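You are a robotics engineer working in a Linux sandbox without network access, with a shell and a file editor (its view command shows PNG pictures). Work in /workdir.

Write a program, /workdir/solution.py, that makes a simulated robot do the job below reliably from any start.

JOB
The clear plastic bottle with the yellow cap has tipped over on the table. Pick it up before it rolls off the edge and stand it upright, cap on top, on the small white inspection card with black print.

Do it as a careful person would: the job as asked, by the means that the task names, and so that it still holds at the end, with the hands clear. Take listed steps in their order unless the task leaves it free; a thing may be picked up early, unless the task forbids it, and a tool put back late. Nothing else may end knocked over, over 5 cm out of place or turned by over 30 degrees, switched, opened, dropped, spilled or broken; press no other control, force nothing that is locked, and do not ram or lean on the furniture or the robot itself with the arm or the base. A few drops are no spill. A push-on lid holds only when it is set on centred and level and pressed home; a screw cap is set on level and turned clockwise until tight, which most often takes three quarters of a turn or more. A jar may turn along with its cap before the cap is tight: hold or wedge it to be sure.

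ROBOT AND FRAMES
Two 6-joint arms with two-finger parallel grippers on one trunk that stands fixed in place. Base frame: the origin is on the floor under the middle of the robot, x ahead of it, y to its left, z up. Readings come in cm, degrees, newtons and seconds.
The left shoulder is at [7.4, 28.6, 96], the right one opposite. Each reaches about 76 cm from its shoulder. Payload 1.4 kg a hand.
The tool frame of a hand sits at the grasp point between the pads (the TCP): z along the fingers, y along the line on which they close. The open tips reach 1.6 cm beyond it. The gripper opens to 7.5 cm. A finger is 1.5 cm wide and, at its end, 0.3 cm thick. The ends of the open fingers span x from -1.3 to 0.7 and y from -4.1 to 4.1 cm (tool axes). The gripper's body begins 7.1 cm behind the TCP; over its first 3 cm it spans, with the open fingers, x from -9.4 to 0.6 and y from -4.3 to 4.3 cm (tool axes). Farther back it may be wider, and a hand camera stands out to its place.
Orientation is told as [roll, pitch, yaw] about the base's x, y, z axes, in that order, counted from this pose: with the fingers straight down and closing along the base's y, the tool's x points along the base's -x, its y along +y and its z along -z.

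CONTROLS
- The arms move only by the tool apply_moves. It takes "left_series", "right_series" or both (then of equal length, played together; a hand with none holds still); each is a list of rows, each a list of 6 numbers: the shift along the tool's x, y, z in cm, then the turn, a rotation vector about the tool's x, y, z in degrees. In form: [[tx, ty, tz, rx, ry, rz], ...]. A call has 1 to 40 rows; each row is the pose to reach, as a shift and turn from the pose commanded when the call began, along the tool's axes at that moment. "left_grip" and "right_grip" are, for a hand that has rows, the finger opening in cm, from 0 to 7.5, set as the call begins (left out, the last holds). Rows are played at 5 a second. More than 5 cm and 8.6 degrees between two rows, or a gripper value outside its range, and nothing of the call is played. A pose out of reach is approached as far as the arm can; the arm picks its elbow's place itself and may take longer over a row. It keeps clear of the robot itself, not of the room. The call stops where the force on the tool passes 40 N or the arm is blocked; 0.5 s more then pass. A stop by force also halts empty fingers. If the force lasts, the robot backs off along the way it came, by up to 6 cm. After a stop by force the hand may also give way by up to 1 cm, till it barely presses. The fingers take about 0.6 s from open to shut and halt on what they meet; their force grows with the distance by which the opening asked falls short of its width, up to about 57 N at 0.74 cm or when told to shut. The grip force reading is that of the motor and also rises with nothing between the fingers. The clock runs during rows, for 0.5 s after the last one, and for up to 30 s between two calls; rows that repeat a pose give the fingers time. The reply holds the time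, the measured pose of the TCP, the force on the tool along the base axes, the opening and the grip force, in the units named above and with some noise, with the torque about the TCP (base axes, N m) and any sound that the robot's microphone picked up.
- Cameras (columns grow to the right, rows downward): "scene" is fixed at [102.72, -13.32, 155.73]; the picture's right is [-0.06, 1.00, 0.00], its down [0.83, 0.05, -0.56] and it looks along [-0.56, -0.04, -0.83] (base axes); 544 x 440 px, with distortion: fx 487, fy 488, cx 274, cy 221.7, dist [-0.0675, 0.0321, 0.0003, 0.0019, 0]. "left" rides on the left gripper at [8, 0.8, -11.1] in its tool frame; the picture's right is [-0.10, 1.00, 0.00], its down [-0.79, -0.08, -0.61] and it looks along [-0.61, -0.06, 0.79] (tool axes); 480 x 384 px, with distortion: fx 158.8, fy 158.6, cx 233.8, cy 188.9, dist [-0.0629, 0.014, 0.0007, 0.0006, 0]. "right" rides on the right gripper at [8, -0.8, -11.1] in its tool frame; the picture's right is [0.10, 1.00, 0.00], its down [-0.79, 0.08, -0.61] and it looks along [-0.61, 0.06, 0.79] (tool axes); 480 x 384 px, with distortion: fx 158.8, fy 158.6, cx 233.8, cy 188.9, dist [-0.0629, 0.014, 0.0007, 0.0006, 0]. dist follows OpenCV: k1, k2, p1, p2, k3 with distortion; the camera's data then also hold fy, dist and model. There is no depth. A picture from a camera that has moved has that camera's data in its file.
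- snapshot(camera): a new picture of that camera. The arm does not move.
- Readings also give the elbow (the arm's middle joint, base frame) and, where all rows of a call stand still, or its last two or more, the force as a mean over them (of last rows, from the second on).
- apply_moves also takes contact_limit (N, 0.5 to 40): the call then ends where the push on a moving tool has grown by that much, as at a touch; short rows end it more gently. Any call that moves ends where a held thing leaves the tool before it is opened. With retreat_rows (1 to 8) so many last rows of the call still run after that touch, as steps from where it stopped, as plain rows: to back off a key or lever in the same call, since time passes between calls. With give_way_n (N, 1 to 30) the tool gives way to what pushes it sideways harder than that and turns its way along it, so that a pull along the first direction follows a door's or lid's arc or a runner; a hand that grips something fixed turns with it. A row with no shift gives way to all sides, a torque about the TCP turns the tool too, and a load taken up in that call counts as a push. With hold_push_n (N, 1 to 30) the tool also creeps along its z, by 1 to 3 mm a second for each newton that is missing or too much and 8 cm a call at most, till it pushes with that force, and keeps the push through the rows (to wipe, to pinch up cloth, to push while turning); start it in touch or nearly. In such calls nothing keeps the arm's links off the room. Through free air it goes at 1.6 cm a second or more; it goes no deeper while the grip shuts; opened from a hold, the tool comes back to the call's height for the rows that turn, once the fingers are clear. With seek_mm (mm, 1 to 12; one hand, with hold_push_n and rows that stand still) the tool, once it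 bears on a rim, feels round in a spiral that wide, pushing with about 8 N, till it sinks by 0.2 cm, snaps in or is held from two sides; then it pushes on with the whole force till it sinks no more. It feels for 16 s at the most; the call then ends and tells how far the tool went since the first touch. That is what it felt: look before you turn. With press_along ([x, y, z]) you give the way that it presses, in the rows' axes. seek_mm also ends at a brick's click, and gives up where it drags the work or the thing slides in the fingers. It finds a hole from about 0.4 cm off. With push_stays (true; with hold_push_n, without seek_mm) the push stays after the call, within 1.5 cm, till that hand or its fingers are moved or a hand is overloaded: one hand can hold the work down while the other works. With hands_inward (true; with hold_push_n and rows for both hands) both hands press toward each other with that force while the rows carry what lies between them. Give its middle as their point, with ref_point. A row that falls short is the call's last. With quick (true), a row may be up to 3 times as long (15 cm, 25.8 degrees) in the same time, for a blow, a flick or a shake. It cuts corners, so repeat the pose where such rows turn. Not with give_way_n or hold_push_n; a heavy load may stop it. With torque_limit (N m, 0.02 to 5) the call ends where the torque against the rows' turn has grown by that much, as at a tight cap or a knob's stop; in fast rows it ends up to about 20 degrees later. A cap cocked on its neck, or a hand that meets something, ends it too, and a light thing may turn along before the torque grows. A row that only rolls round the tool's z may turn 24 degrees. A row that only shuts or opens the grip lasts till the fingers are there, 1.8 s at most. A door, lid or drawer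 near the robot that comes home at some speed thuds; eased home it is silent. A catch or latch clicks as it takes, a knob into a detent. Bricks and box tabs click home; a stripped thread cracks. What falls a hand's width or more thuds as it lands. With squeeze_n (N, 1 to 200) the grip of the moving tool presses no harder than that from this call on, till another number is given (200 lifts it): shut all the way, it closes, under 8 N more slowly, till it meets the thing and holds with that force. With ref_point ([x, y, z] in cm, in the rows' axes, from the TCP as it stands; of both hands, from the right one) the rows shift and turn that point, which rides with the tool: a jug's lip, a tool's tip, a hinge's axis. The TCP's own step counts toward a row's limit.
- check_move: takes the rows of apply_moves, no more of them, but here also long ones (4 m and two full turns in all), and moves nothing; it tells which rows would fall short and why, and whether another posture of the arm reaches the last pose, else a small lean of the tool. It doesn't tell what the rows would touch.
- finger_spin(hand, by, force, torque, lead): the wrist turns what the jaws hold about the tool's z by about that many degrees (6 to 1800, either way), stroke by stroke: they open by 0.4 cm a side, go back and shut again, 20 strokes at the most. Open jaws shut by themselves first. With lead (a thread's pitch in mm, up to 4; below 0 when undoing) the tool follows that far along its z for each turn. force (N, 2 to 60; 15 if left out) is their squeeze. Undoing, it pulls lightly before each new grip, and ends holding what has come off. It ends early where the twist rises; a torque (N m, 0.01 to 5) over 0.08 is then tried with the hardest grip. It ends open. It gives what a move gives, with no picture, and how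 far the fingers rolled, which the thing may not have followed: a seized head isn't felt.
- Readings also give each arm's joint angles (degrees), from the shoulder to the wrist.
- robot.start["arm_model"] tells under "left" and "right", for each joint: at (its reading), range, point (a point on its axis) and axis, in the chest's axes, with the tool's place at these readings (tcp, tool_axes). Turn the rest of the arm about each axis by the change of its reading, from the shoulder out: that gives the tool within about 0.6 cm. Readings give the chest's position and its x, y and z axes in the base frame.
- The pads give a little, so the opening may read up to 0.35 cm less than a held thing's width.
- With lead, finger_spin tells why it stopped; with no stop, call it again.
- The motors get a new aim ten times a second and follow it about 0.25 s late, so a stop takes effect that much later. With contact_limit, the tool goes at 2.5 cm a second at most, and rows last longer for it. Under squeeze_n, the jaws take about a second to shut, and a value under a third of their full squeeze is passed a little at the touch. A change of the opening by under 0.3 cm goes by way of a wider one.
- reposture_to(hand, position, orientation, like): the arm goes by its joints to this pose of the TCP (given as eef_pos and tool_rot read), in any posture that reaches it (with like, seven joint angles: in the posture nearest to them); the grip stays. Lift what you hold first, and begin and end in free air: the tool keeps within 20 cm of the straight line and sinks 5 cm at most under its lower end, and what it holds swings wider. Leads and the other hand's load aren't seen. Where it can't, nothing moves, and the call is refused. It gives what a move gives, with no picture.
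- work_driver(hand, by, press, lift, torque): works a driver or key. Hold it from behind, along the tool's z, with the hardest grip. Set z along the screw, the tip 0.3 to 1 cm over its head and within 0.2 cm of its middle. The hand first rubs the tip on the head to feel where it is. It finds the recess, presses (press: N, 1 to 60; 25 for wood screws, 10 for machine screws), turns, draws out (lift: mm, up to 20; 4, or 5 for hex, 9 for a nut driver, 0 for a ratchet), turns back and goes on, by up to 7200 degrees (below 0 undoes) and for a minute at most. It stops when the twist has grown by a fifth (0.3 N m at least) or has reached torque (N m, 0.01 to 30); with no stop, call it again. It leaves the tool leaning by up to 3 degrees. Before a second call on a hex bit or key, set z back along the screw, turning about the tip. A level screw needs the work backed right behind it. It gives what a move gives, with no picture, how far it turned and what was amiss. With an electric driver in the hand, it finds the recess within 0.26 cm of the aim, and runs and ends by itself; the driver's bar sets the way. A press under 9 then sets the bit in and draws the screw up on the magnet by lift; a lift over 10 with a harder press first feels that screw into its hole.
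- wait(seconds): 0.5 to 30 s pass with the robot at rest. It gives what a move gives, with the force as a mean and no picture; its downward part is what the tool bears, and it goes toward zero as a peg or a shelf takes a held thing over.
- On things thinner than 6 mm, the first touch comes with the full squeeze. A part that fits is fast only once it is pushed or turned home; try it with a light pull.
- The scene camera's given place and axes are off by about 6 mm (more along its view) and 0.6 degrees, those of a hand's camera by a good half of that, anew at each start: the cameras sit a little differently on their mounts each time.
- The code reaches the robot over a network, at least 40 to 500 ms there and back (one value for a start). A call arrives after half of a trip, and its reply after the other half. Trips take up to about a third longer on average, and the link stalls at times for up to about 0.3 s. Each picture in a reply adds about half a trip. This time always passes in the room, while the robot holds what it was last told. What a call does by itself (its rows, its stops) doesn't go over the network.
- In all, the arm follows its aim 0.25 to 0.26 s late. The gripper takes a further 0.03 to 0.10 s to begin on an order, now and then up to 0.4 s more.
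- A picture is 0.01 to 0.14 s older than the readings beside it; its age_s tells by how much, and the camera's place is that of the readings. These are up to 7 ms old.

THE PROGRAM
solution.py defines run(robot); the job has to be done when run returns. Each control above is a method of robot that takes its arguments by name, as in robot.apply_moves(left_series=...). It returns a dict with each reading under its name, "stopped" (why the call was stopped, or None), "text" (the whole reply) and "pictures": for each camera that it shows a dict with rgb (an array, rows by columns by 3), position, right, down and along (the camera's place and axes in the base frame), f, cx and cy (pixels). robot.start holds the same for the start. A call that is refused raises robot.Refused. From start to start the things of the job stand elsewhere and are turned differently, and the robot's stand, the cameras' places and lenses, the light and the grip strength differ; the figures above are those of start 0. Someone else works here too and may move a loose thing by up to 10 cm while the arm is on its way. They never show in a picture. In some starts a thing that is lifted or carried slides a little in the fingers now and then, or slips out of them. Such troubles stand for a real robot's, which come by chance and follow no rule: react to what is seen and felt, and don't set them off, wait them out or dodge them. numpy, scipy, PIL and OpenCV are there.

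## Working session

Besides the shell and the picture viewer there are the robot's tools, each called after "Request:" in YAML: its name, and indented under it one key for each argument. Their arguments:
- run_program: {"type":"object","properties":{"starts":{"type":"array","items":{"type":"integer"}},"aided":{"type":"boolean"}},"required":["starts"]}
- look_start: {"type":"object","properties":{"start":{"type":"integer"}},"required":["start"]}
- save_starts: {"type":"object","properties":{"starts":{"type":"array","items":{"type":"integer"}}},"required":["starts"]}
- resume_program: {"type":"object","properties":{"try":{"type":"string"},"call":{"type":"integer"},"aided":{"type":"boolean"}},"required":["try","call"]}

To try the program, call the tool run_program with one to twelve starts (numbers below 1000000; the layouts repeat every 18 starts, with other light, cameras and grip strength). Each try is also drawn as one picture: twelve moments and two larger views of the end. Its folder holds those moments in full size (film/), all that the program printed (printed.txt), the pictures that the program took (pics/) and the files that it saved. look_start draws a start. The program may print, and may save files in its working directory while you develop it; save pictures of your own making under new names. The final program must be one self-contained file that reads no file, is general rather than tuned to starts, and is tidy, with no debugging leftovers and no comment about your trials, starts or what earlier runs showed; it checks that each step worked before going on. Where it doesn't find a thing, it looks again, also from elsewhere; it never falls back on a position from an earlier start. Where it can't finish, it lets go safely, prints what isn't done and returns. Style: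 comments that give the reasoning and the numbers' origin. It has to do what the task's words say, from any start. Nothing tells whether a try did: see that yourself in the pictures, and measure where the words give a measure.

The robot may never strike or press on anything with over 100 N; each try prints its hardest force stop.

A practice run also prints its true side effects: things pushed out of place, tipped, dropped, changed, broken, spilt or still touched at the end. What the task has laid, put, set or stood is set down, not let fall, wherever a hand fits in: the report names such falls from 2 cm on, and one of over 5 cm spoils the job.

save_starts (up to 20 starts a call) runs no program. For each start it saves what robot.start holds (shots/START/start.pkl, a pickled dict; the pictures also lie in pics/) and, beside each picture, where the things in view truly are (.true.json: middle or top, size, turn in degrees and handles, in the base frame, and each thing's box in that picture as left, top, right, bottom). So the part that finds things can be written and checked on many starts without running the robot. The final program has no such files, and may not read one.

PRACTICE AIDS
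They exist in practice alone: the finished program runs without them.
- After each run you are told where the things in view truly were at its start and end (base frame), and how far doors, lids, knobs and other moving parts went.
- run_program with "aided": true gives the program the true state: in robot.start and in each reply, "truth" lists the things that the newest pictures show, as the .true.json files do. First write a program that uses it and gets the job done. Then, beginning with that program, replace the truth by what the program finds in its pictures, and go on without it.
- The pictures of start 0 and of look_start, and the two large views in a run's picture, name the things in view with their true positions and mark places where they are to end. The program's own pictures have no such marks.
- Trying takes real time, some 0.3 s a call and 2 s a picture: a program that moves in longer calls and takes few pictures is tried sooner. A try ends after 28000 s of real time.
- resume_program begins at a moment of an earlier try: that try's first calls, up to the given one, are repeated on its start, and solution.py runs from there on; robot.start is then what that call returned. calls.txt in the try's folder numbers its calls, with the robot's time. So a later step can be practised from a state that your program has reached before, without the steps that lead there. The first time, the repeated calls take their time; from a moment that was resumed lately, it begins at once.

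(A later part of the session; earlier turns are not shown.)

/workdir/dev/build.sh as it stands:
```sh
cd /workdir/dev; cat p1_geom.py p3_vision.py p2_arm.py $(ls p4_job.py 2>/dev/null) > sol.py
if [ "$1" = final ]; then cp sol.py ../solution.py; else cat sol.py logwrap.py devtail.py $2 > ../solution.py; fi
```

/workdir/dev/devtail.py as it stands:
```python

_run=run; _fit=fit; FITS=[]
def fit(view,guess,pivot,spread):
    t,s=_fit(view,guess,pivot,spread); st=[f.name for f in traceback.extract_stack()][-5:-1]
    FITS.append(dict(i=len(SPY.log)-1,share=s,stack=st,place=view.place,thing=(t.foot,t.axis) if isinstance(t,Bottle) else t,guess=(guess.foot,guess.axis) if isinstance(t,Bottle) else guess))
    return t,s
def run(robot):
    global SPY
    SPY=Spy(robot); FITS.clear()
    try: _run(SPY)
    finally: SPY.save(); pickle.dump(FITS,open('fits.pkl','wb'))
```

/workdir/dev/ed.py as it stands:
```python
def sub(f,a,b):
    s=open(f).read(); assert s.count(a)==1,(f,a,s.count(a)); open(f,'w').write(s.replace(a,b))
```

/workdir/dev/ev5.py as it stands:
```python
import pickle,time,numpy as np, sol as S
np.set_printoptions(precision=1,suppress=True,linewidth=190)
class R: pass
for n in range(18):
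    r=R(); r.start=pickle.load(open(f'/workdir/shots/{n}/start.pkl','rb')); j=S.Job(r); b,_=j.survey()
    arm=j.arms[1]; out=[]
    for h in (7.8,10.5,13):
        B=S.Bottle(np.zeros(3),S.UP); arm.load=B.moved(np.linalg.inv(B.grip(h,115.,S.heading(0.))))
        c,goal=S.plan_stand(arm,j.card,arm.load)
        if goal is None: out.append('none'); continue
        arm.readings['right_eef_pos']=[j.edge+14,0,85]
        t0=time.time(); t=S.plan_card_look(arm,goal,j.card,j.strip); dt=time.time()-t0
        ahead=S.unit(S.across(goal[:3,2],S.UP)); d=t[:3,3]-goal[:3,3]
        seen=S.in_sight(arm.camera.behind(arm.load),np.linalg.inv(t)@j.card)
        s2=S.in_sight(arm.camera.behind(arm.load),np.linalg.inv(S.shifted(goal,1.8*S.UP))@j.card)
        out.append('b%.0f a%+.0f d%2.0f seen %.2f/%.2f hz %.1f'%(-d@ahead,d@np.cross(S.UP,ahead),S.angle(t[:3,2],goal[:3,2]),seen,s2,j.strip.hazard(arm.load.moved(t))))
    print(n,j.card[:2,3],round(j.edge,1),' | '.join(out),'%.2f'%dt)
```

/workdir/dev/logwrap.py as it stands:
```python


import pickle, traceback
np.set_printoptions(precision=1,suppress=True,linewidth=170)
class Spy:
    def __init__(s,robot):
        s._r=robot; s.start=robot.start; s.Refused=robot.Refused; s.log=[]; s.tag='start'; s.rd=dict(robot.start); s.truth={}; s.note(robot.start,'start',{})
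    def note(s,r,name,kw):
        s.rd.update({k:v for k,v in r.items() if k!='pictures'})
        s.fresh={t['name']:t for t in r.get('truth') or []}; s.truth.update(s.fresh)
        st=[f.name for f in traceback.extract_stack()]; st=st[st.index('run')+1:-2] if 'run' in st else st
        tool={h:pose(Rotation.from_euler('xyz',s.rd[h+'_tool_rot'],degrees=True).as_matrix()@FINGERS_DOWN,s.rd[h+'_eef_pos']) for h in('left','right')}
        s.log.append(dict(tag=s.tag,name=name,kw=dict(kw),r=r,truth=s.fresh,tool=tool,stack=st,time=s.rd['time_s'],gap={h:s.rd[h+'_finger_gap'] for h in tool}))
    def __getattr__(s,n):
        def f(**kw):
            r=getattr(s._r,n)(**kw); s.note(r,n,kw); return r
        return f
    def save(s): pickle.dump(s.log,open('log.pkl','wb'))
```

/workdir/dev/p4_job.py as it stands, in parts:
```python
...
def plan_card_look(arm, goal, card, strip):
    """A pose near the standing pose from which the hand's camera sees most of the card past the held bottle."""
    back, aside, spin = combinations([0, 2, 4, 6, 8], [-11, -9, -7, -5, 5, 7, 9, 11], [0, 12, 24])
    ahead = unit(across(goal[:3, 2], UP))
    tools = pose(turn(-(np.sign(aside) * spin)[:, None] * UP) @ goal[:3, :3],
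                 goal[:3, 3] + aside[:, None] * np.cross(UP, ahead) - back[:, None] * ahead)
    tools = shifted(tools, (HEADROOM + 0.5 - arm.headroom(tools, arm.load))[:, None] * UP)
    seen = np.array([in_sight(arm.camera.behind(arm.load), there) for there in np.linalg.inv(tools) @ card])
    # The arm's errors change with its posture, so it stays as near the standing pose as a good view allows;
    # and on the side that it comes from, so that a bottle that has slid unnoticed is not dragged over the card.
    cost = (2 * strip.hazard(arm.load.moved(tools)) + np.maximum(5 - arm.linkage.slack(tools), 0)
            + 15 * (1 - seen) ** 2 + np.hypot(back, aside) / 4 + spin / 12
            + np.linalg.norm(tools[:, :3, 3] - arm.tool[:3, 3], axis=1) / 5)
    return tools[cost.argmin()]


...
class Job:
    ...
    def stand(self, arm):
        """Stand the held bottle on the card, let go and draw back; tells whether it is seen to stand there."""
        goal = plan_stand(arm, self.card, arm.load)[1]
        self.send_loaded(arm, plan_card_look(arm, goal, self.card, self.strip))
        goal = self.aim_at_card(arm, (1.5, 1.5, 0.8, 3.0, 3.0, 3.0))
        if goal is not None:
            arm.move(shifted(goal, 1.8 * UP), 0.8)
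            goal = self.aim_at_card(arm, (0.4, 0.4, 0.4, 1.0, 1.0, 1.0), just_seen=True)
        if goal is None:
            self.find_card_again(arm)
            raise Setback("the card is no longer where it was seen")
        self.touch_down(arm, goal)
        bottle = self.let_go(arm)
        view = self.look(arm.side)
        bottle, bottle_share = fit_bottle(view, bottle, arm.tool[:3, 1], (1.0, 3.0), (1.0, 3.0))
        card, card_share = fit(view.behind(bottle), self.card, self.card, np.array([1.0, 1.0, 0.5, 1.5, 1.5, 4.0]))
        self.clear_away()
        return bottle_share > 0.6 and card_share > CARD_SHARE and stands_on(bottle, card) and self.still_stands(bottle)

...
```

View /workdir/pics/a.png

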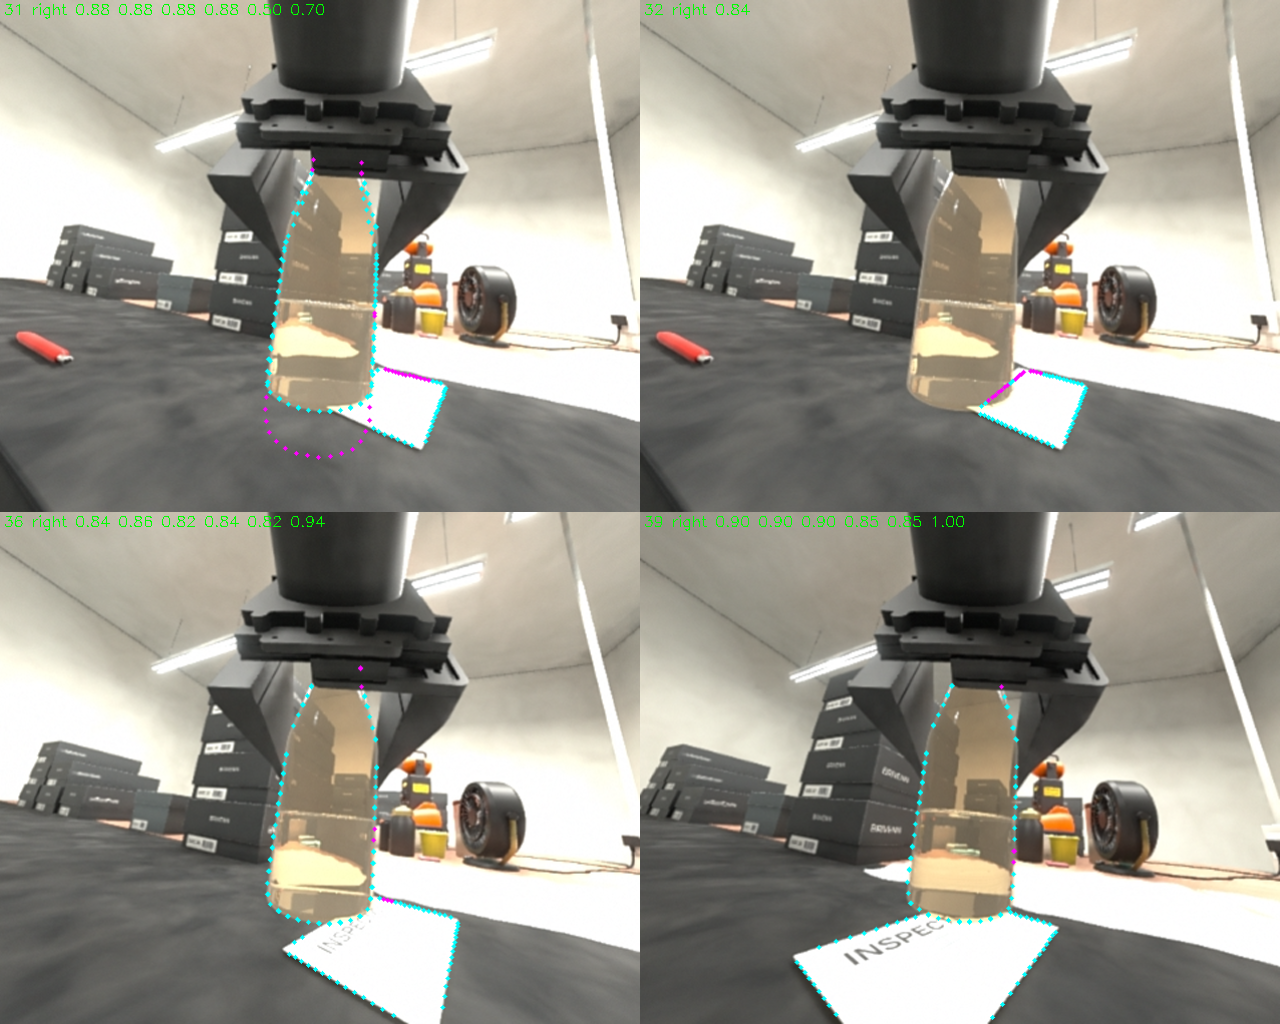

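```bash
cd /workdir/dev && python - <<'E'
from ed import sub
sub('p4_job.py',"""    # and on the side that it comes from, so that a bottle that has slid unnoticed is not dragged over the card.
""","""    # and on the side that it comes from, so that a bottle that has slid unnoticed is not dragged over the card.
    # From far back, the card's far side would merge with the papers behind it.
""")
sub('p4_job.py',"np.hypot(back, aside) / 4","np.hypot(1.4 * back, aside) / 4")
sub('p4_job.py','"the card is no longer where it was seen"','"the card is not where it was seen, or not within reach with this grip"')
E
sh build.sh; python ev5.py 2>&1 | tail -22 | cut -c1-170; sh build.sh final; awk 'length>120' ../solution.py; sed -n '/^# The job/,$p' ../solution.py | sed -n 95,290p
```

```text
0 [ 64.5 -28.6] 57.1 b0 a+5 d 0 seen 0.69/0.83 hz 0.0 | b-0 a+11 d22 seen 0.69/0.45 hz 0.0 | b-0 a+11 d22 seen 0.48/0.20 hz 0.0 0.03
1 [67.9  1.7] 57.3 b4 a-7 d 0 seen 0.84/0.44 hz 0.0 | b6 a-9 d 0 seen 0.86/0.22 hz 0.0 | b6 a-11 d 0 seen 0.69/0.06 hz 0.0 0.03
2 [ 74.7 -19. ] 58.3 b6 a+9 d 0 seen 0.97/0.42 hz 0.0 | b4 a+9 d 0 seen 0.58/0.22 hz 0.0 | b6 a+9 d 0 seen 0.48/0.05 hz 0.0 0.03
3 [ 59.1 -16. ] 52.7 b-0 a-5 d11 seen 0.91/0.84 hz 0.0 | b2 a-9 d11 seen 0.75/0.44 hz 0.0 | b2 a-11 d 0 seen 0.50/0.19 hz 0.0 0.03
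4 [ 73.3 -11.2] 58.4 b2 a+9 d 0 seen 0.66/0.41 hz 0.0 | b2 a+9 d 0 seen 0.52/0.22 hz 0.0 | b6 a-11 d 0 seen 0.69/0.05 hz 0.0 0.03
5 [ 63.9 -23.5] 50.3 b4 a+9 d 0 seen 0.92/0.69 hz 0.0 | b2 a+11 d11 seen 0.67/0.39 hz 0.0 | b8 a-11 d 0 seen 0.83/0.19 hz 0.0 0.03
6 [ 60.5 -20.1] 51.4 b0 a+5 d 0 seen 0.61/0.50 hz 0.5 | b4 a-11 d 0 seen 0.70/0.27 hz 0.0 | b4 a-11 d 0 seen 0.59/0.09 hz 0.0 0.03
7 [ 72.6 -16.3] 56.2 b2 a+5 d 0 seen 0.81/0.66 hz 0.0 | b6 a+11 d 0 seen 0.81/0.34 hz 0.0 | b8 a+11 d 0 seen 0.72/0.19 hz 0.1 0.03
8 [ 64.1 -25.7] 57.2 b0 a+7 d 0 seen 0.58/0.42 hz 0.0 | b0 a+9 d 0 seen 0.44/0.25 hz 0.2 | b-0 a+11 d11 seen 0.38/0.09 hz 0.3 0.03
9 [ 72.5 -14.6] 60.4 b2 a+9 d 0 seen 0.66/0.44 hz 0.0 | b2 a+9 d 0 seen 0.52/0.22 hz 0.0 | b2 a+11 d11 seen 0.47/0.05 hz 0.0 0.03
10 [ 64.  -18.8] 57.4 b0 a+5 d 0 seen 0.61/0.52 hz 0.7 | b2 a-11 d 0 seen 0.64/0.30 hz 0.0 | b2 a-11 d 0 seen 0.52/0.11 hz 0.0 0.03
11 [73.9 -5.6] 55.7 b2 a+5 d 0 seen 0.75/0.56 hz 0.0 | b6 a+9 d 0 seen 0.77/0.30 hz 0.0 | b6 a+9 d 0 seen 0.58/0.16 hz 0.0 0.03
12 [ 72.1 -13.5] 56.0 b2 a+9 d 0 seen 0.66/0.44 hz 0.0 | b4 a+9 d 0 seen 0.61/0.23 hz 0.3 | b4 a+9 d 0 seen 0.47/0.08 hz 0.3 0.03
13 [ 75.5 -22.9] 57.7 b6 a+9 d 0 seen 1.00/0.42 hz 0.0 | b8 a+9 d 0 seen 0.83/0.22 hz 0.0 | b8 a+11 d 0 seen 0.62/0.08 hz 0.0 0.03
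14 [ 68.5 -11. ] 55.4 b4 a+9 d 0 seen 0.73/0.41 hz 0.0 | b4 a+9 d 0 seen 0.55/0.25 hz 0.0 | b8 a-11 d 0 seen 0.83/0.08 hz 0.0 0.03
15 [ 69.8 -15. ] 56.7 b2 a+5 d 0 seen 0.89/0.86 hz 0.0 | b4 a-5 d 0 seen 0.67/0.44 hz 0.0 | b6 a-11 d 0 seen 0.78/0.20 hz 0.0 0.03
16 [59.6  7. ] 52.5 b2 a-9 d 0 seen 0.97/0.80 hz 0.0 | b4 a-11 d 0 seen 0.94/0.44 hz 0.0 | b8 a-11 d 0 seen 0.72/0.20 hz 0.0 0.03
17 [70.7 -6.8] 56.3 b2 a+5 d 0 seen 0.81/0.64 hz 0.0 | b4 a+9 d 0 seen 0.66/0.34 hz 0.0 | b4 a+11 d11 seen 0.58/0.14 hz 0.0 0.03
        for slid, *loose_spread in ((0, 0.8, 5), (0, 1.5, 12), (0, 2.5, 22), (1.5, 0.8, 8), (3, 0.8, 8)):
            height = arm.grip_height() + slid
            if height > SHOULDER - 0.5:
                firm_spread = max(firm_spread[0], 0.6), 9.0     # from its shoulder on it can rock, too
            bottle, share = fit_bottle(view, Bottle(held.at(-slid), held.axis), arm.tool[:3, 1],
                                       firm_spread, loose_spread, height)
            if share > needed:
                best, needed = bottle, share + 0.04     # a larger slide has to fit clearly better
        return best

    def check_load(self, arm, view):
        """Note how the bottle lies in the hand by the hand's own picture; tells whether it is seen there."""
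        bottle = self.see_load(arm, view, (0.3, 1.5))
        if bottle is not None:
            arm.load = bottle.moved(np.linalg.inv(arm.tool))
        return bottle is not None

    # ----- getting out of the way -----
    def make_way(self, arm, path):
        """Park the other hand if this one would come within 6 cm of it, twice what their readings may disagree by."""
        other = self.other(arm)
        if other.load is None and min(room_between(arm.linkage.balls(tool, OPEN), other.balls()) for tool in path) < 6:
            self.park(other)

    def send_free(self, arm, goal):
        self.make_way(arm, arm.way(arm.tool, goal))
        arm.travel(goal)

    def send_loaded(self, arm, goal):
        path = plan_carry(arm, goal, self.strip)
        self.make_way(arm, np.concatenate([path, backed(goal, LOOK_BACK)[None]]))   # it will draw back from there
        arm.follow(path)

    @staticmethod
    def park(arm):
        """Draw an empty hand back to its own side, off the table."""
        goal = pose(turn([0, -15, 0]) @ FINGERS_DOWN, [34, 30 * arm.outward, 100])
        if arm.off(goal) > 1.0:
            arm.travel(goal, within=3.0)

    def clear_away(self):
        """Open the empty hands, draw them back along their fingers and park them."""
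        for arm in self.arms:
            if arm.load is None:
                if arm.gap < OPEN - 0.2:
                    arm.open()
                if arm.tool[0, 3] > 50:
                    arm.follow(line(arm.tool, backed(arm.tool, 7.0), 1.5))
                self.park(arm)

    # ----- the steps -----
    def pick(self, bottle):
        """Grip the bottle where it rests, with two looks through the hand's camera on the way, and lift it."""
        edge, surveyed = self.edge or 0.0, bottle
        cost, arm, grip, choices = plan_pick(self.arms, bottle, self.card, edge)
        if not np.isfinite(cost):
            raise Setback("the bottle lies where no hand can grip it")
        self.send_free(arm, look_pose(pick_pose(arm, on_table(bottle), *grip)))
        firm = heading(0.0) if is_upright(bottle) else UP
        view = self.look(arm.side)
        bottle, share = fit_bottle(view, on_table(bottle), firm, (1.2, 3.5), (1.7, 5.0), grip[0])
        if share < 0.65:
            raise Setback("the bottle is no longer where it was seen")
        # The bottle ties this arm's readings to the table, and its camera shows what the bottle hid before.
        arm.sunk, by = (bottle.at(grip[0]) - on_table(bottle).at(grip[0]))[2], bottle.foot - surveyed.foot
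        near = find_clutter(view, self.strip.edge + by[0], bottle, shifted(self.card, by), TABLE_Z + arm.sunk)
        self.strip = Strip(self.strip.edge + by[0], np.r_[self.strip.clutter + by, near])
        cost, better = best_pick(arm, bottle, edge, *choices)
        if np.isfinite(cost):
            grip = better
        arm.move(shifted(backed(pick_pose(arm, bottle, *grip), 5.5), 1.5 * across(UP, bottle.axis)), 1.5, 0.8)
        bottle, share = fit_bottle(self.look(arm.side), bottle, firm, (0.5, 1.5), (0.7, 2.5), grip[0])
        if share < 0.6:
            raise Setback("the bottle is no longer before the fingers")
        arm.move(pick_pose(arm, bottle, *grip))
        if not arm.shut(bottle):
            raise Setback("the fingers missed the bottle")
        arm.follow(line(arm.tool, shifted(arm.tool, HEADROOM * UP), 1.0))

    def hand_over(self, giver, plan):
        """Pass the bottle to the other hand, which finds it with its own camera."""
        taker = self.other(giver)
        for _ in range(3):
            offer, side = plan
            self.send_loaded(giver, offer)
            taker.travel(shifted(backed(giver.held().grip(BODY_GRIP, STAND_SLANT, side), LOOK_BACK), UP))
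            bottle = self.see_load(giver, self.look(taker.side), (1.0, 4.0))
            if bottle is None:
                raise Setback("the %s hand does not see the bottle it is offered" % taker.side)
            take = bottle.grip(BODY_GRIP, STAND_SLANT, side)
            if taker.headroom(take) > 1.0 and taker.linkage.slack(take) > 0:
                break
            giver.take_as_held(bottle)      # it is lower or farther than was thought: offer it anew
            discord = bottle.at(BODY_GRIP) - giver.held().at(BODY_GRIP)
            plan = plan_handover(giver, taker, self.strip, self.card, discord) or plan
        else:
            raise Setback("the bottle cannot be brought within the %s hand's reach" % taker.side)
        taker.move(backed(take, 5.5), 1.5)
        bottle, share = fit_bottle(self.look(taker.side), bottle, giver.tool[:3, 1], (0.5, 2.0), (0.7, 4.0), BODY_GRIP)
        if share < 0.5:
            raise Setback("the offered bottle is no longer before the fingers")
        # A little short, because 0.5 cm too deep the gripper's body would meet the cap.
        taker.move(backed(bottle.grip(BODY_GRIP, STAND_SLANT, side), 0.3))
        if not taker.shut(bottle):
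            raise Setback("the %s hand missed the offered bottle" % taker.side)
        taker.sunk = giver.sunk + (taker.held().at(giver.grip_height()) - giver.held().at(giver.grip_height()))[2]
        giver.open()
        self.clear_away()

    @staticmethod
    def touch_down(arm, goal):
        """Lower the bottle until the hand stays behind its command, which shows that the table bears it."""
        for deeper in np.arange(0.3, 5.0, 0.6):
            arm.follow(line(arm.tool, shifted(goal, -deeper * UP), 0.35, 1.0))
            if arm.tool[2, 3] - (goal[2, 3] - deeper) > 0.55:
                # Pressing has bent the wrist and tilted the bottle: ease off at the height that was found.
                arm.follow(line(arm.tool, shifted(goal, (arm.tool - goal)[2, 3] * UP), 0.35, 1.0), resting=True)
                return
        raise Setback("the table was not felt under the bottle")

    def aim_at_card(self, arm, spread, just_seen=False):
        """See bottle and card in one picture, so that the arm's errors cancel; the pose that joins them, or None."""
        view = self.look(arm.side)
        if not self.check_load(arm, view):
            raise Setback("the bottle is not to be seen in the %s hand" % arm.side)
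        view = view.behind(arm.held())
        card, share = fit(view, self.card, pose(np.eye(3), arm.tool[:3, 3]), np.array(spread))
        if share > CARD_SHARE:
            self.card = card
        elif not just_seen or in_sight(view, self.card) > 0.25:     # a bottle that is held high hides nearly all of it
            return None
        return plan_stand(arm, self.card, arm.load)[1]

    def stand(self, arm):
        """Stand the held bottle on the card, let go and draw back; tells whether it is seen to stand there."""
        goal = plan_stand(arm, self.card, arm.load)[1]
        self.send_loaded(arm, plan_card_look(arm, goal, self.card, self.strip))
        goal = self.aim_at_card(arm, (1.5, 1.5, 0.8, 3.0, 3.0, 3.0))
        if goal is not None:
            arm.move(shifted(goal, 1.8 * UP), 0.8)
            goal = self.aim_at_card(arm, (0.4, 0.4, 0.4, 1.0, 1.0, 1.0), just_seen=True)
        if goal is None:
            self.find_card_again(arm)
            raise Setback("the card is not where it was seen, or not within reach with this grip")
        self.touch_down(arm, goal)
        bottle = self.let_go(arm)
        view = self.look(arm.side)
        bottle, bottle_share = fit_bottle(view, bottle, arm.tool[:3, 1], (1.0, 3.0), (1.0, 3.0))
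        card, card_share = fit(view.behind(bottle), self.card, self.card, np.array([1.0, 1.0, 0.5, 1.5, 1.5, 4.0]))
        self.clear_away()
        return bottle_share > 0.6 and card_share > CARD_SHARE and stands_on(bottle, card) and self.still_stands(bottle)

    def let_go(self, arm):
        """Open, and draw back with the bottle midway between the fingers, as it may settle to one side."""
        bottle, height = arm.held(), arm.grip_height()
        arm.open()
        seen, share = fit_bottle(self.look(arm.side), bottle, arm.tool[:3, 1], (0.5, 3.0), (0.6, 3.0), height)
        start = arm.tool
        if share > 0.6:
            bottle = seen
            start = shifted(start, np.clip(dot(seen.at(height) - start[:3, 3], start[:3, 1]), -0.8, 0.8) * start[:3, 1])
        clear = backed(start, 5.0)
        arm.follow(np.concatenate([line(arm.tool, start, 0.3), line(start, clear, 0.8),
                                   line(clear, backed(start, LOOK_BACK + 2))]))
        return bottle

    def put_down(self, arm):
        """Put the bottle back on the table, to grip it afresh."""
        goal = plan_put_down(arm, self.arms, self.card, self.strip)
        self.send_loaded(arm, shifted(goal, HEADROOM * UP))
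        self.touch_down(arm, goal)
        self.let_go(arm)
        self.park(arm)

    def step(self):
        """Do what comes next in the present state; tells whether the job is done."""
        arm = self.holder()
        if arm is None:
            bottle, done = self.survey()
            if not done:
                self.pick(bottle)
            return done
        if self.setbacks_in_a_row and arm.grip_height() > BALANCE:      # from the foot, a slide does not show
            self.check_load(arm, self.look(arm.side))
        if arm.grip_height() > HIGHEST_GRIP or self.setbacks_in_a_row >= 3:    # this grip is no good
            self.put_down(arm)
        elif plan_stand(arm, self.card, arm.load)[1] is not None:
            return self.stand(arm)
        else:
            taker = self.other(arm)
            plan = plan_stand(taker, self.card)[1] is not None and plan_handover(arm, taker, self.strip, self.card)
            if plan:
                self.hand_over(arm, plan)
            else:
                self.put_down(arm)
        return False
```

```bash
cd /workdir/dev && sh build.sh final && cmp sol.py ../solution.py && python -m py_compile ../solution.py && grep -c -i -E "truth|pickle|Spy|TESTS" ../solution.py; head -28 ../solution.py; tail -42 ../solution.py; ls ../runs | tail -3
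```

```text
0
"""Stand the tipped-over bottle upright on the inspection card.

1. The fixed camera finds the bottle, the card and the table's edge by their outlines.
2. A hand grips the bottle near its foot, guided by its own camera.
3. A bottle that points away from the robot cannot be stood up from that grip,
   because the hand would end under the table top. So the other hand takes it
   over, from the side of the cap.
4. That hand sees bottle and card in one picture, lowers the bottle until the
   table bears it, lets go, draws back and looks whether it stands.

The arms' readings are off by centimetres, so every close approach goes by the
camera of the hand that makes it. Each step checks its result; after a setback
(a slip, a thing that was moved) the next step is chosen from what is seen and felt.
Lengths are in cm and angles in degrees, in the base frame unless told otherwise.
"""
import copy

import cv2
import numpy as np
from scipy import ndimage, optimize
from scipy.spatial.distance import cdist
from scipy.spatial.transform import Rotation

# ---------------------------------------------------------------------------
# Sizes (cm) and small geometry helpers
# ---------------------------------------------------------------------------
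TABLE_Z = 76.0                      # measured height of the table top
STRIP = 25.0                        # depth of its free front strip; papers and boxes lie behind
            return self.stand(arm)
        else:
            taker = self.other(arm)
            plan = plan_stand(taker, self.card)[1] is not None and plan_handover(arm, taker, self.strip, self.card)
            if plan:
                self.hand_over(arm, plan)
            else:
                self.put_down(arm)
        return False

    def attempt(self, action, times=1):
        """Run an action until it ends without a setback; gives its result, or None if it never did."""
        for _ in range(times):
            try:
                return action()
            except (Setback, self.robot.Refused) as trouble:
                print("Setback: %s." % trouble)
                self.setbacks += 1
        return None

    def work(self):
        for _ in range(MAX_STEPS):
            done = self.attempt(self.step)
            self.setbacks_in_a_row = self.setbacks_in_a_row + 1 if done is None else 0
            if done is None:
                self.attempt(self.clear_away, 3)
            if done or self.setbacks >= MAX_SETBACKS:
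                break
        return done

    def finish(self):
        """Leave nothing in the hands and the hands clear of everything."""
        if self.holder() is not None:
            self.put_down(self.holder())
        self.clear_away()


def run(robot):
    job = Job(robot)
    done = job.work()
    job.attempt(job.finish, 3)
    print("The bottle stands on the card." if done else "Not done: the bottle does not stand on the card.")
024_start151
024_start152
024_start153
```

Request:
run_program:
  starts: [216,217,218,219,220,221,222,223,224,225,226,227]

```text
start 216: the program ran to its end; ended at 82 s after 43 calls; force stops 0; side effects: none; picture: runs/025_start216/film.png
truly, at the start (base frame, cm): cleaner bottle middle [72.8, -6.0, 78.8], turned -90.0 degrees; inspection card middle [63.9, -28.1, 76.1], turned 117.0 degrees; pen middle [61.5, -5.3, 76.4], turned -90.0 degrees
truly, at the end (base frame, cm): cleaner bottle middle [64.3, -28.1, 85.0], turned -145.0 degrees; inspection card middle [63.6, -28.1, 76.1], turned 117.0 degrees; bottle cap middle [64.3, -28.1, 93.2], turned -145.0 degrees; pen middle [61.5, -5.3, 76.4], turned -90.0 degrees
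The bottle stands on the card.

start 217: the program ran to its end; ended at 82 s after 43 calls; force stops 0; side effects: none; picture: runs/025_start217/film.png
truly, at the start (base frame, cm): cleaner bottle middle [72.8, 19.4, 78.8], turned -90.0 degrees; inspection card middle [67.4, 1.0, 76.1], turned -148.0 degrees; pen middle [61.5, 20.2, 76.4], turned -90.0 degrees
truly, at the end (base frame, cm): cleaner bottle middle [67.8, 1.2, 85.0], turned -107.0 degrees; inspection card middle [67.6, 1.1, 76.1], turned -147.0 degrees; pen middle [61.5, 20.2, 76.4], turned -90.0 degrees; bottle cap middle [67.8, 1.2, 93.2], turned -107.0 degrees
The bottle stands on the card.

start 218: the program ran to its end; ended at 67 s after 42 calls; force stops 0; side effects: none; picture: runs/025_start218/film.png
truly, at the start (base frame, cm): cleaner bottle middle [72.8, -1.4, 78.8], turned -90.0 degrees; inspection card middle [73.9, -17.5, 76.1], turned -165.0 degrees; pen middle [61.5, -0.7, 76.4], turned -90.0 degrees
truly, at the end (base frame, cm): cleaner bottle middle [74.1, -17.5, 85.0], turned -125.0 degrees; inspection card middle [73.7, -17.6, 76.1], turned -165.0 degrees; bottle cap middle [74.1, -17.5, 93.2], turned -125.0 degrees
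The bottle stands on the card.

start 219: the program ran to its end; ended at 64 s after 39 calls; force stops 0; side effects: none; picture: runs/025_start219/film.png
truly, at the start (base frame, cm): cleaner bottle middle [67.8, 18.5, 78.8], turned -90.0 degrees; inspection card middle [58.3, -15.7, 76.1], turned 118.0 degrees
truly, at the end (base frame, cm): cleaner bottle middle [58.5, -15.7, 85.0], turned -143.0 degrees; inspection card middle [58.2, -15.7, 76.1], turned 118.0 degrees; bottle cap middle [58.5, -15.7, 93.2], turned -143.0 degrees; pen middle [56.5, 19.3, 76.4], turned -90.0 degrees
The bottle stands on the card.

start 220: the program ran to its end; ended at 73 s after 42 calls; force stops 0; side effects: none; picture: runs/025_start220/film.png
truly, at the start (base frame, cm): cleaner bottle middle [72.8, 0.9, 78.8], turned -90.0 degrees; inspection card middle [71.7, -10.3, 76.1], turned 20.0 degrees; pen middle [61.5, 1.6, 76.4], turned -90.0 degrees
truly, at the end (base frame, cm): cleaner bottle middle [71.5, -10.2, 85.0], turned -131.0 degrees; inspection card middle [71.7, -10.4, 76.1], turned 20.0 degrees; bottle cap middle [71.5, -10.2, 93.2], turned -131.0 degrees
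The bottle stands on the card.

start 221: the program ran to its end; ended at 85 s after 44 calls; force stops 0; side effects: none; picture: runs/025_start221/film.png
truly, at the start (base frame, cm): cleaner bottle middle [67.7, -6.3, 78.8], turned -90.0 degrees; inspection card middle [65.3, -25.1, 76.1], turned -110.0 degrees; pen middle [56.5, -5.6, 76.4], turned -90.0 degrees
truly, at the end (base frame, cm): cleaner bottle middle [65.3, -25.3, 85.0], turned -144.0 degrees; inspection card middle [65.1, -25.1, 76.1], turned -110.0 degrees; bottle cap middle [65.3, -25.3, 93.2], turned -144.0 degrees; pen middle [56.5, -5.6, 76.4], turned -90.0 degrees
The bottle stands on the card.

start 222: the program ran to its end; ended at 65 s after 40 calls; force stops 0; side effects: none; picture: runs/025_start222/film.png
truly, at the start (base frame, cm): cleaner bottle middle [67.7, -6.4, 78.8], turned -90.0 degrees; inspection card middle [61.1, -20.5, 76.1], turned 174.0 degrees; pen middle [56.5, -5.7, 76.4], turned -90.0 degrees
truly, at the end (base frame, cm): cleaner bottle middle [61.3, -20.5, 85.0], turned -134.0 degrees; inspection card middle [61.2, -20.4, 76.1], turned 174.0 degrees; bottle cap middle [61.3, -20.5, 93.2], turned -134.0 degrees; pen middle [56.5, -5.7, 76.4], turned -90.0 degrees
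The bottle stands on the card.

start 223: the program ran to its end; ended at 70 s after 43 calls; force stops 0; side effects: none; picture: runs/025_start223/film.png
truly, at the start (base frame, cm): cleaner bottle middle [72.8, 3.9, 78.8], turned -90.0 degrees; inspection card middle [73.0, -16.4, 76.1], turned 148.0 degrees; pen middle [61.5, 4.6, 76.4], turned -90.0 degrees
truly, at the end (base frame, cm): cleaner bottle middle [73.3, -16.3, 85.0], turned -138.0 degrees; inspection card middle [73.0, -16.4, 76.1], turned 148.0 degrees; bottle cap middle [73.3, -16.3, 93.2], turned -138.0 degrees
The bottle stands on the card.

start 224: the program ran to its end; ended at 103 s after 53 calls; force stops 0; side effects: none; picture: runs/025_start224/film.png
truly, at the start (base frame, cm): cleaner bottle middle [72.8, 6.7, 78.8], turned -90.0 degrees; inspection card middle [64.0, -24.5, 76.1], turned -160.0 degrees
truly, at the end (base frame, cm): cleaner bottle middle [64.7, -24.2, 85.0], turned -134.0 degrees; inspection card middle [63.8, -24.6, 76.1], turned -160.0 degrees; bottle cap middle [64.7, -24.2, 93.2], turned -134.0 degrees; pen middle [61.5, 7.4, 76.4], turned -90.0 degrees
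Setback: the bottle slipped out of the left hand.
The bottle stands on the card.

start 225: the program ran to its end; ended at 76 s after 42 calls; force stops 0; side effects: none; picture: runs/025_start225/film.png
truly, at the start (base frame, cm): cleaner bottle middle [77.8, 21.9, 78.8], turned -90.0 degrees; inspection card middle [73.7, -14.0, 76.1], turned -161.0 degrees
truly, at the end (base frame, cm): cleaner bottle middle [73.9, -13.8, 85.0], turned -146.0 degrees; inspection card middle [73.7, -14.0, 76.1], turned -161.0 degrees; pen middle [66.5, 22.6, 76.4], turned -90.0 degrees; bottle cap middle [73.9, -13.8, 93.2], turned -146.0 degrees
The bottle stands on the card.

start 226: the program ran to its end; ended at 64 s after 40 calls; force stops 0; side effects: none; picture: runs/025_start226/film.png
truly, at the start (base frame, cm): cleaner bottle middle [72.7, 13.1, 78.8], turned -90.0 degrees; inspection card middle [63.2, -19.4, 76.1], turned 165.0 degrees
truly, at the end (base frame, cm): cleaner bottle middle [63.4, -19.4, 85.0], turned -151.0 degrees; inspection card middle [63.2, -19.3, 76.1], turned 165.0 degrees; bottle cap middle [63.4, -19.4, 93.2], turned -151.0 degrees; pen middle [61.5, 13.8, 76.4], turned -90.0 degrees
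The bottle stands on the card.

start 227: the program ran to its end; ended at 65 s after 41 calls; force stops 0; side effects: none; picture: runs/025_start227/film.png
truly, at the start (base frame, cm): cleaner bottle middle [72.8, 26.7, 78.8], turned -89.0 degrees; inspection card middle [74.5, -5.3, 76.1], turned -12.0 degrees; pen middle [61.5, 27.4, 76.4], turned -90.0 degrees
truly, at the end (base frame, cm): cleaner bottle middle [74.7, -5.1, 85.0], turned -123.0 degrees; inspection card middle [74.5, -5.3, 76.1], turned -13.0 degrees; pen middle [61.5, 27.4, 76.4], turned -90.0 degrees
The bottle stands on the card.
```

Request:
run_program:
  starts: [228,229,230,231,232,233,5041,17322,90417,263548,512903,874126]

```text
start 228: the program ran to its end; ended at 73 s after 42 calls; force stops 0; side effects: none; picture: runs/026_start228/film.png
truly, at the start (base frame, cm): cleaner bottle middle [72.7, -0.9, 78.9], turned -89.0 degrees; inspection card middle [72.9, -14.1, 76.1], turned -164.0 degrees; pen middle [61.5, -0.1, 76.4], turned -90.0 degrees
truly, at the end (base frame, cm): cleaner bottle middle [73.2, -14.0, 85.0], turned -142.0 degrees; inspection card middle [72.9, -14.1, 76.1], turned -164.0 degrees; bottle cap middle [73.2, -14.0, 93.2], turned -142.0 degrees
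The bottle stands on the card.

start 229: the program ran to its end; ended at 70 s after 43 calls; force stops 0; side effects: none; picture: runs/026_start229/film.png
truly, at the start (base frame, cm): cleaner bottle middle [72.8, 0.9, 78.8], turned -90.0 degrees; inspection card middle [74.8, -23.4, 76.1], turned -178.0 degrees
truly, at the end (base frame, cm): cleaner bottle middle [75.1, -23.5, 85.0], turned -134.0 degrees; inspection card middle [74.6, -23.4, 76.1], turned -178.0 degrees; bottle cap middle [75.1, -23.5, 93.2], turned -134.0 degrees
The bottle stands on the card.

start 230: the program ran to its end; ended at 66 s after 42 calls; force stops 0; side effects: none; picture: runs/026_start230/film.png
truly, at the start (base frame, cm): cleaner bottle middle [72.7, 12.0, 78.8], turned -90.0 degrees; inspection card middle [70.1, -11.4, 76.1], turned 32.0 degrees; pen middle [61.5, 12.7, 76.4], turned -90.0 degrees
truly, at the end (base frame, cm): cleaner bottle middle [70.2, -11.3, 85.0], turned -142.0 degrees; inspection card middle [70.0, -11.5, 76.1], turned 32.0 degrees; pen middle [61.5, 12.7, 76.4], turned -90.0 degrees; bottle cap middle [70.2, -11.3, 93.2], turned -142.0 degrees
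The bottle stands on the card.

start 231: the program ran to its end; ended at 91 s after 48 calls; force stops 0; side effects: none; picture: runs/026_start231/film.png
truly, at the start (base frame, cm): cleaner bottle middle [72.8, 3.3, 78.8], turned -89.0 degrees; inspection card middle [69.6, -14.5, 76.1], turned -70.0 degrees; pen middle [61.5, 4.0, 76.4], turned -90.0 degrees
truly, at the end (base frame, cm): cleaner bottle middle [69.7, -14.4, 85.0], turned -144.0 degrees; inspection card middle [69.4, -14.6, 76.1], turned -70.0 degrees; bottle cap middle [69.7, -14.4, 93.2], turned -144.0 degrees
The bottle stands on the card.

start 232: the program ran to its end; ended at 76 s after 44 calls; force stops 0; side effects: none; picture: runs/026_start232/film.png
truly, at the start (base frame, cm): cleaner bottle middle [67.8, 24.5, 78.8], turned -90.0 degrees; inspection card middle [58.8, 6.9, 76.1], turned -26.0 degrees; pen middle [56.5, 25.3, 76.4], turned -90.0 degrees
truly, at the end (base frame, cm): cleaner bottle middle [58.9, 7.1, 85.0], turned -129.0 degrees; inspection card middle [58.7, 6.8, 76.1], turned -26.0 degrees; pen middle [56.5, 25.3, 76.4], turned -90.0 degrees; bottle cap middle [58.9, 7.1, 93.2], turned -129.0 degrees
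Setback: the bottle has slid in the right hand.
The bottle stands on the card.

start 233: the program ran to its end; ended at 68 s after 40 calls; force stops 0; side effects: none; picture: runs/026_start233/film.png
truly, at the start (base frame, cm): cleaner bottle middle [72.8, 14.8, 78.8], turned -89.0 degrees; inspection card middle [71.2, -6.1, 76.1], turned 157.0 degrees; pen middle [61.5, 15.5, 76.4], turned -90.0 degrees
truly, at the end (base frame, cm): cleaner bottle middle [71.4, -6.0, 85.0], turned -141.0 degrees; inspection card middle [71.3, -6.1, 76.1], turned 157.0 degrees; pen middle [61.5, 15.5, 76.4], turned -90.0 degrees; bottle cap middle [71.4, -6.0, 93.2], turned -141.0 degrees
The bottle stands on the card.

start 5041: the program ran to its end; ended at 73 s after 42 calls; force stops 0; side effects: none; picture: runs/026_start5041/film.png
truly, at the start (base frame, cm): cleaner bottle middle [72.8, 19.5, 78.8], turned -90.0 degrees; inspection card middle [67.4, 1.0, 76.1], turned -147.0 degrees; pen middle [61.5, 20.2, 76.4], turned -90.0 degrees
truly, at the end (base frame, cm): cleaner bottle middle [67.8, 1.4, 85.0], turned -130.0 degrees; inspection card middle [67.4, 1.0, 76.1], turned -148.0 degrees; pen middle [61.5, 20.2, 76.4], turned -90.0 degrees; bottle cap middle [67.8, 1.4, 93.2], turned -130.0 degrees
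The bottle stands on the card.

start 17322: the program ran to its end; ended at 202 s after 128 calls; force stops 0; side effects: none; picture: runs/026_start17322/film.png
truly, at the start (base frame, cm): cleaner bottle middle [67.7, -6.4, 78.8], turned -90.0 degrees; inspection card middle [61.1, -20.5, 76.1], turned 174.0 degrees; pen middle [56.5, -5.7, 76.4], turned -90.0 degrees
truly, at the end (base frame, cm): cleaner bottle middle [57.9, -19.5, 85.0], turned -59.0 degrees; inspection card middle [61.1, -20.5, 76.1], turned 174.0 degrees; bottle cap middle [57.9, -19.5, 93.2], turned -59.0 degrees; pen middle [56.5, -5.7, 76.4], turned -90.0 degrees
Setback: the bottle slipped out of the right hand.
Setback: stopped in row 3 (right hand): the held thing left the tool; the commanded pose is now the measured one.
Setback: the card is not where it was seen, or not within reach with this grip.
Setback: the bottle has slid in the left hand.
Setback: the card is not where it was seen, or not within reach with this grip.
The bottle stands on the card.

start 90417: the program ran to its end; ended at 95 s after 52 calls; force stops 0; side effects: none; picture: runs/026_start90417/film.png
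truly, at the start (base frame, cm): cleaner bottle middle [67.8, 18.5, 78.8], turned -90.0 degrees; inspection card middle [58.3, -15.7, 76.1], turned 118.0 degrees
truly, at the end (base frame, cm): cleaner bottle middle [58.7, -15.5, 85.0], turned -117.0 degrees; inspection card middle [57.9, -15.7, 76.1], turned 118.0 degrees; bottle cap middle [58.7, -15.5, 93.2], turned -117.0 degrees; pen middle [56.5, 19.3, 76.4], turned -90.0 degrees
Setback: the bottle slipped out of the left hand.
The bottle stands on the card.

start 263548: the program ran to its end; ended at 75 s after 41 calls; force stops 0; side effects: none; picture: runs/026_start263548/film.png
truly, at the start (base frame, cm): cleaner bottle middle [72.7, 13.1, 78.8], turned -90.0 degrees; inspection card middle [63.2, -19.4, 76.1], turned 165.0 degrees; pen middle [61.5, 13.8, 76.4], turned -90.0 degrees
truly, at the end (base frame, cm): cleaner bottle middle [63.6, -19.6, 85.0], turned -154.0 degrees; inspection card middle [63.4, -19.5, 76.1], turned 163.0 degrees; bottle cap middle [63.6, -19.6, 93.2], turned -154.0 degrees; pen middle [61.5, 13.8, 76.4], turned -90.0 degrees
The bottle stands on the card.

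start 512903: the program ran to its end; ended at 74 s after 42 calls; force stops 0; side effects: none; picture: runs/026_start512903/film.png
truly, at the start (base frame, cm): cleaner bottle middle [72.8, 26.7, 78.8], turned -89.0 degrees; inspection card middle [74.5, -5.3, 76.1], turned -13.0 degrees
truly, at the end (base frame, cm): cleaner bottle middle [74.6, -5.3, 85.0], turned -123.0 degrees; inspection card middle [74.4, -5.4, 76.1], turned -13.0 degrees; pen middle [61.5, 27.4, 76.4], turned -90.0 degrees
The bottle stands on the card.

start 874126: the program ran to its end; ended at 65 s after 42 calls; force stops 0; side effects: none; picture: runs/026_start874126/film.png
truly, at the start (base frame, cm): cleaner bottle middle [72.7, 13.1, 78.8], turned -90.0 degrees; inspection card middle [63.2, -19.4, 76.1], turned 165.0 degrees
truly, at the end (base frame, cm): cleaner bottle middle [63.2, -19.4, 85.0], turned -151.0 degrees; inspection card middle [63.3, -19.4, 76.1], turned 165.0 degrees; bottle cap middle [63.2, -19.4, 93.2], turned -151.0 degrees; pen middle [61.5, 13.8, 76.4], turned -90.0 degrees
The bottle stands on the card.
```

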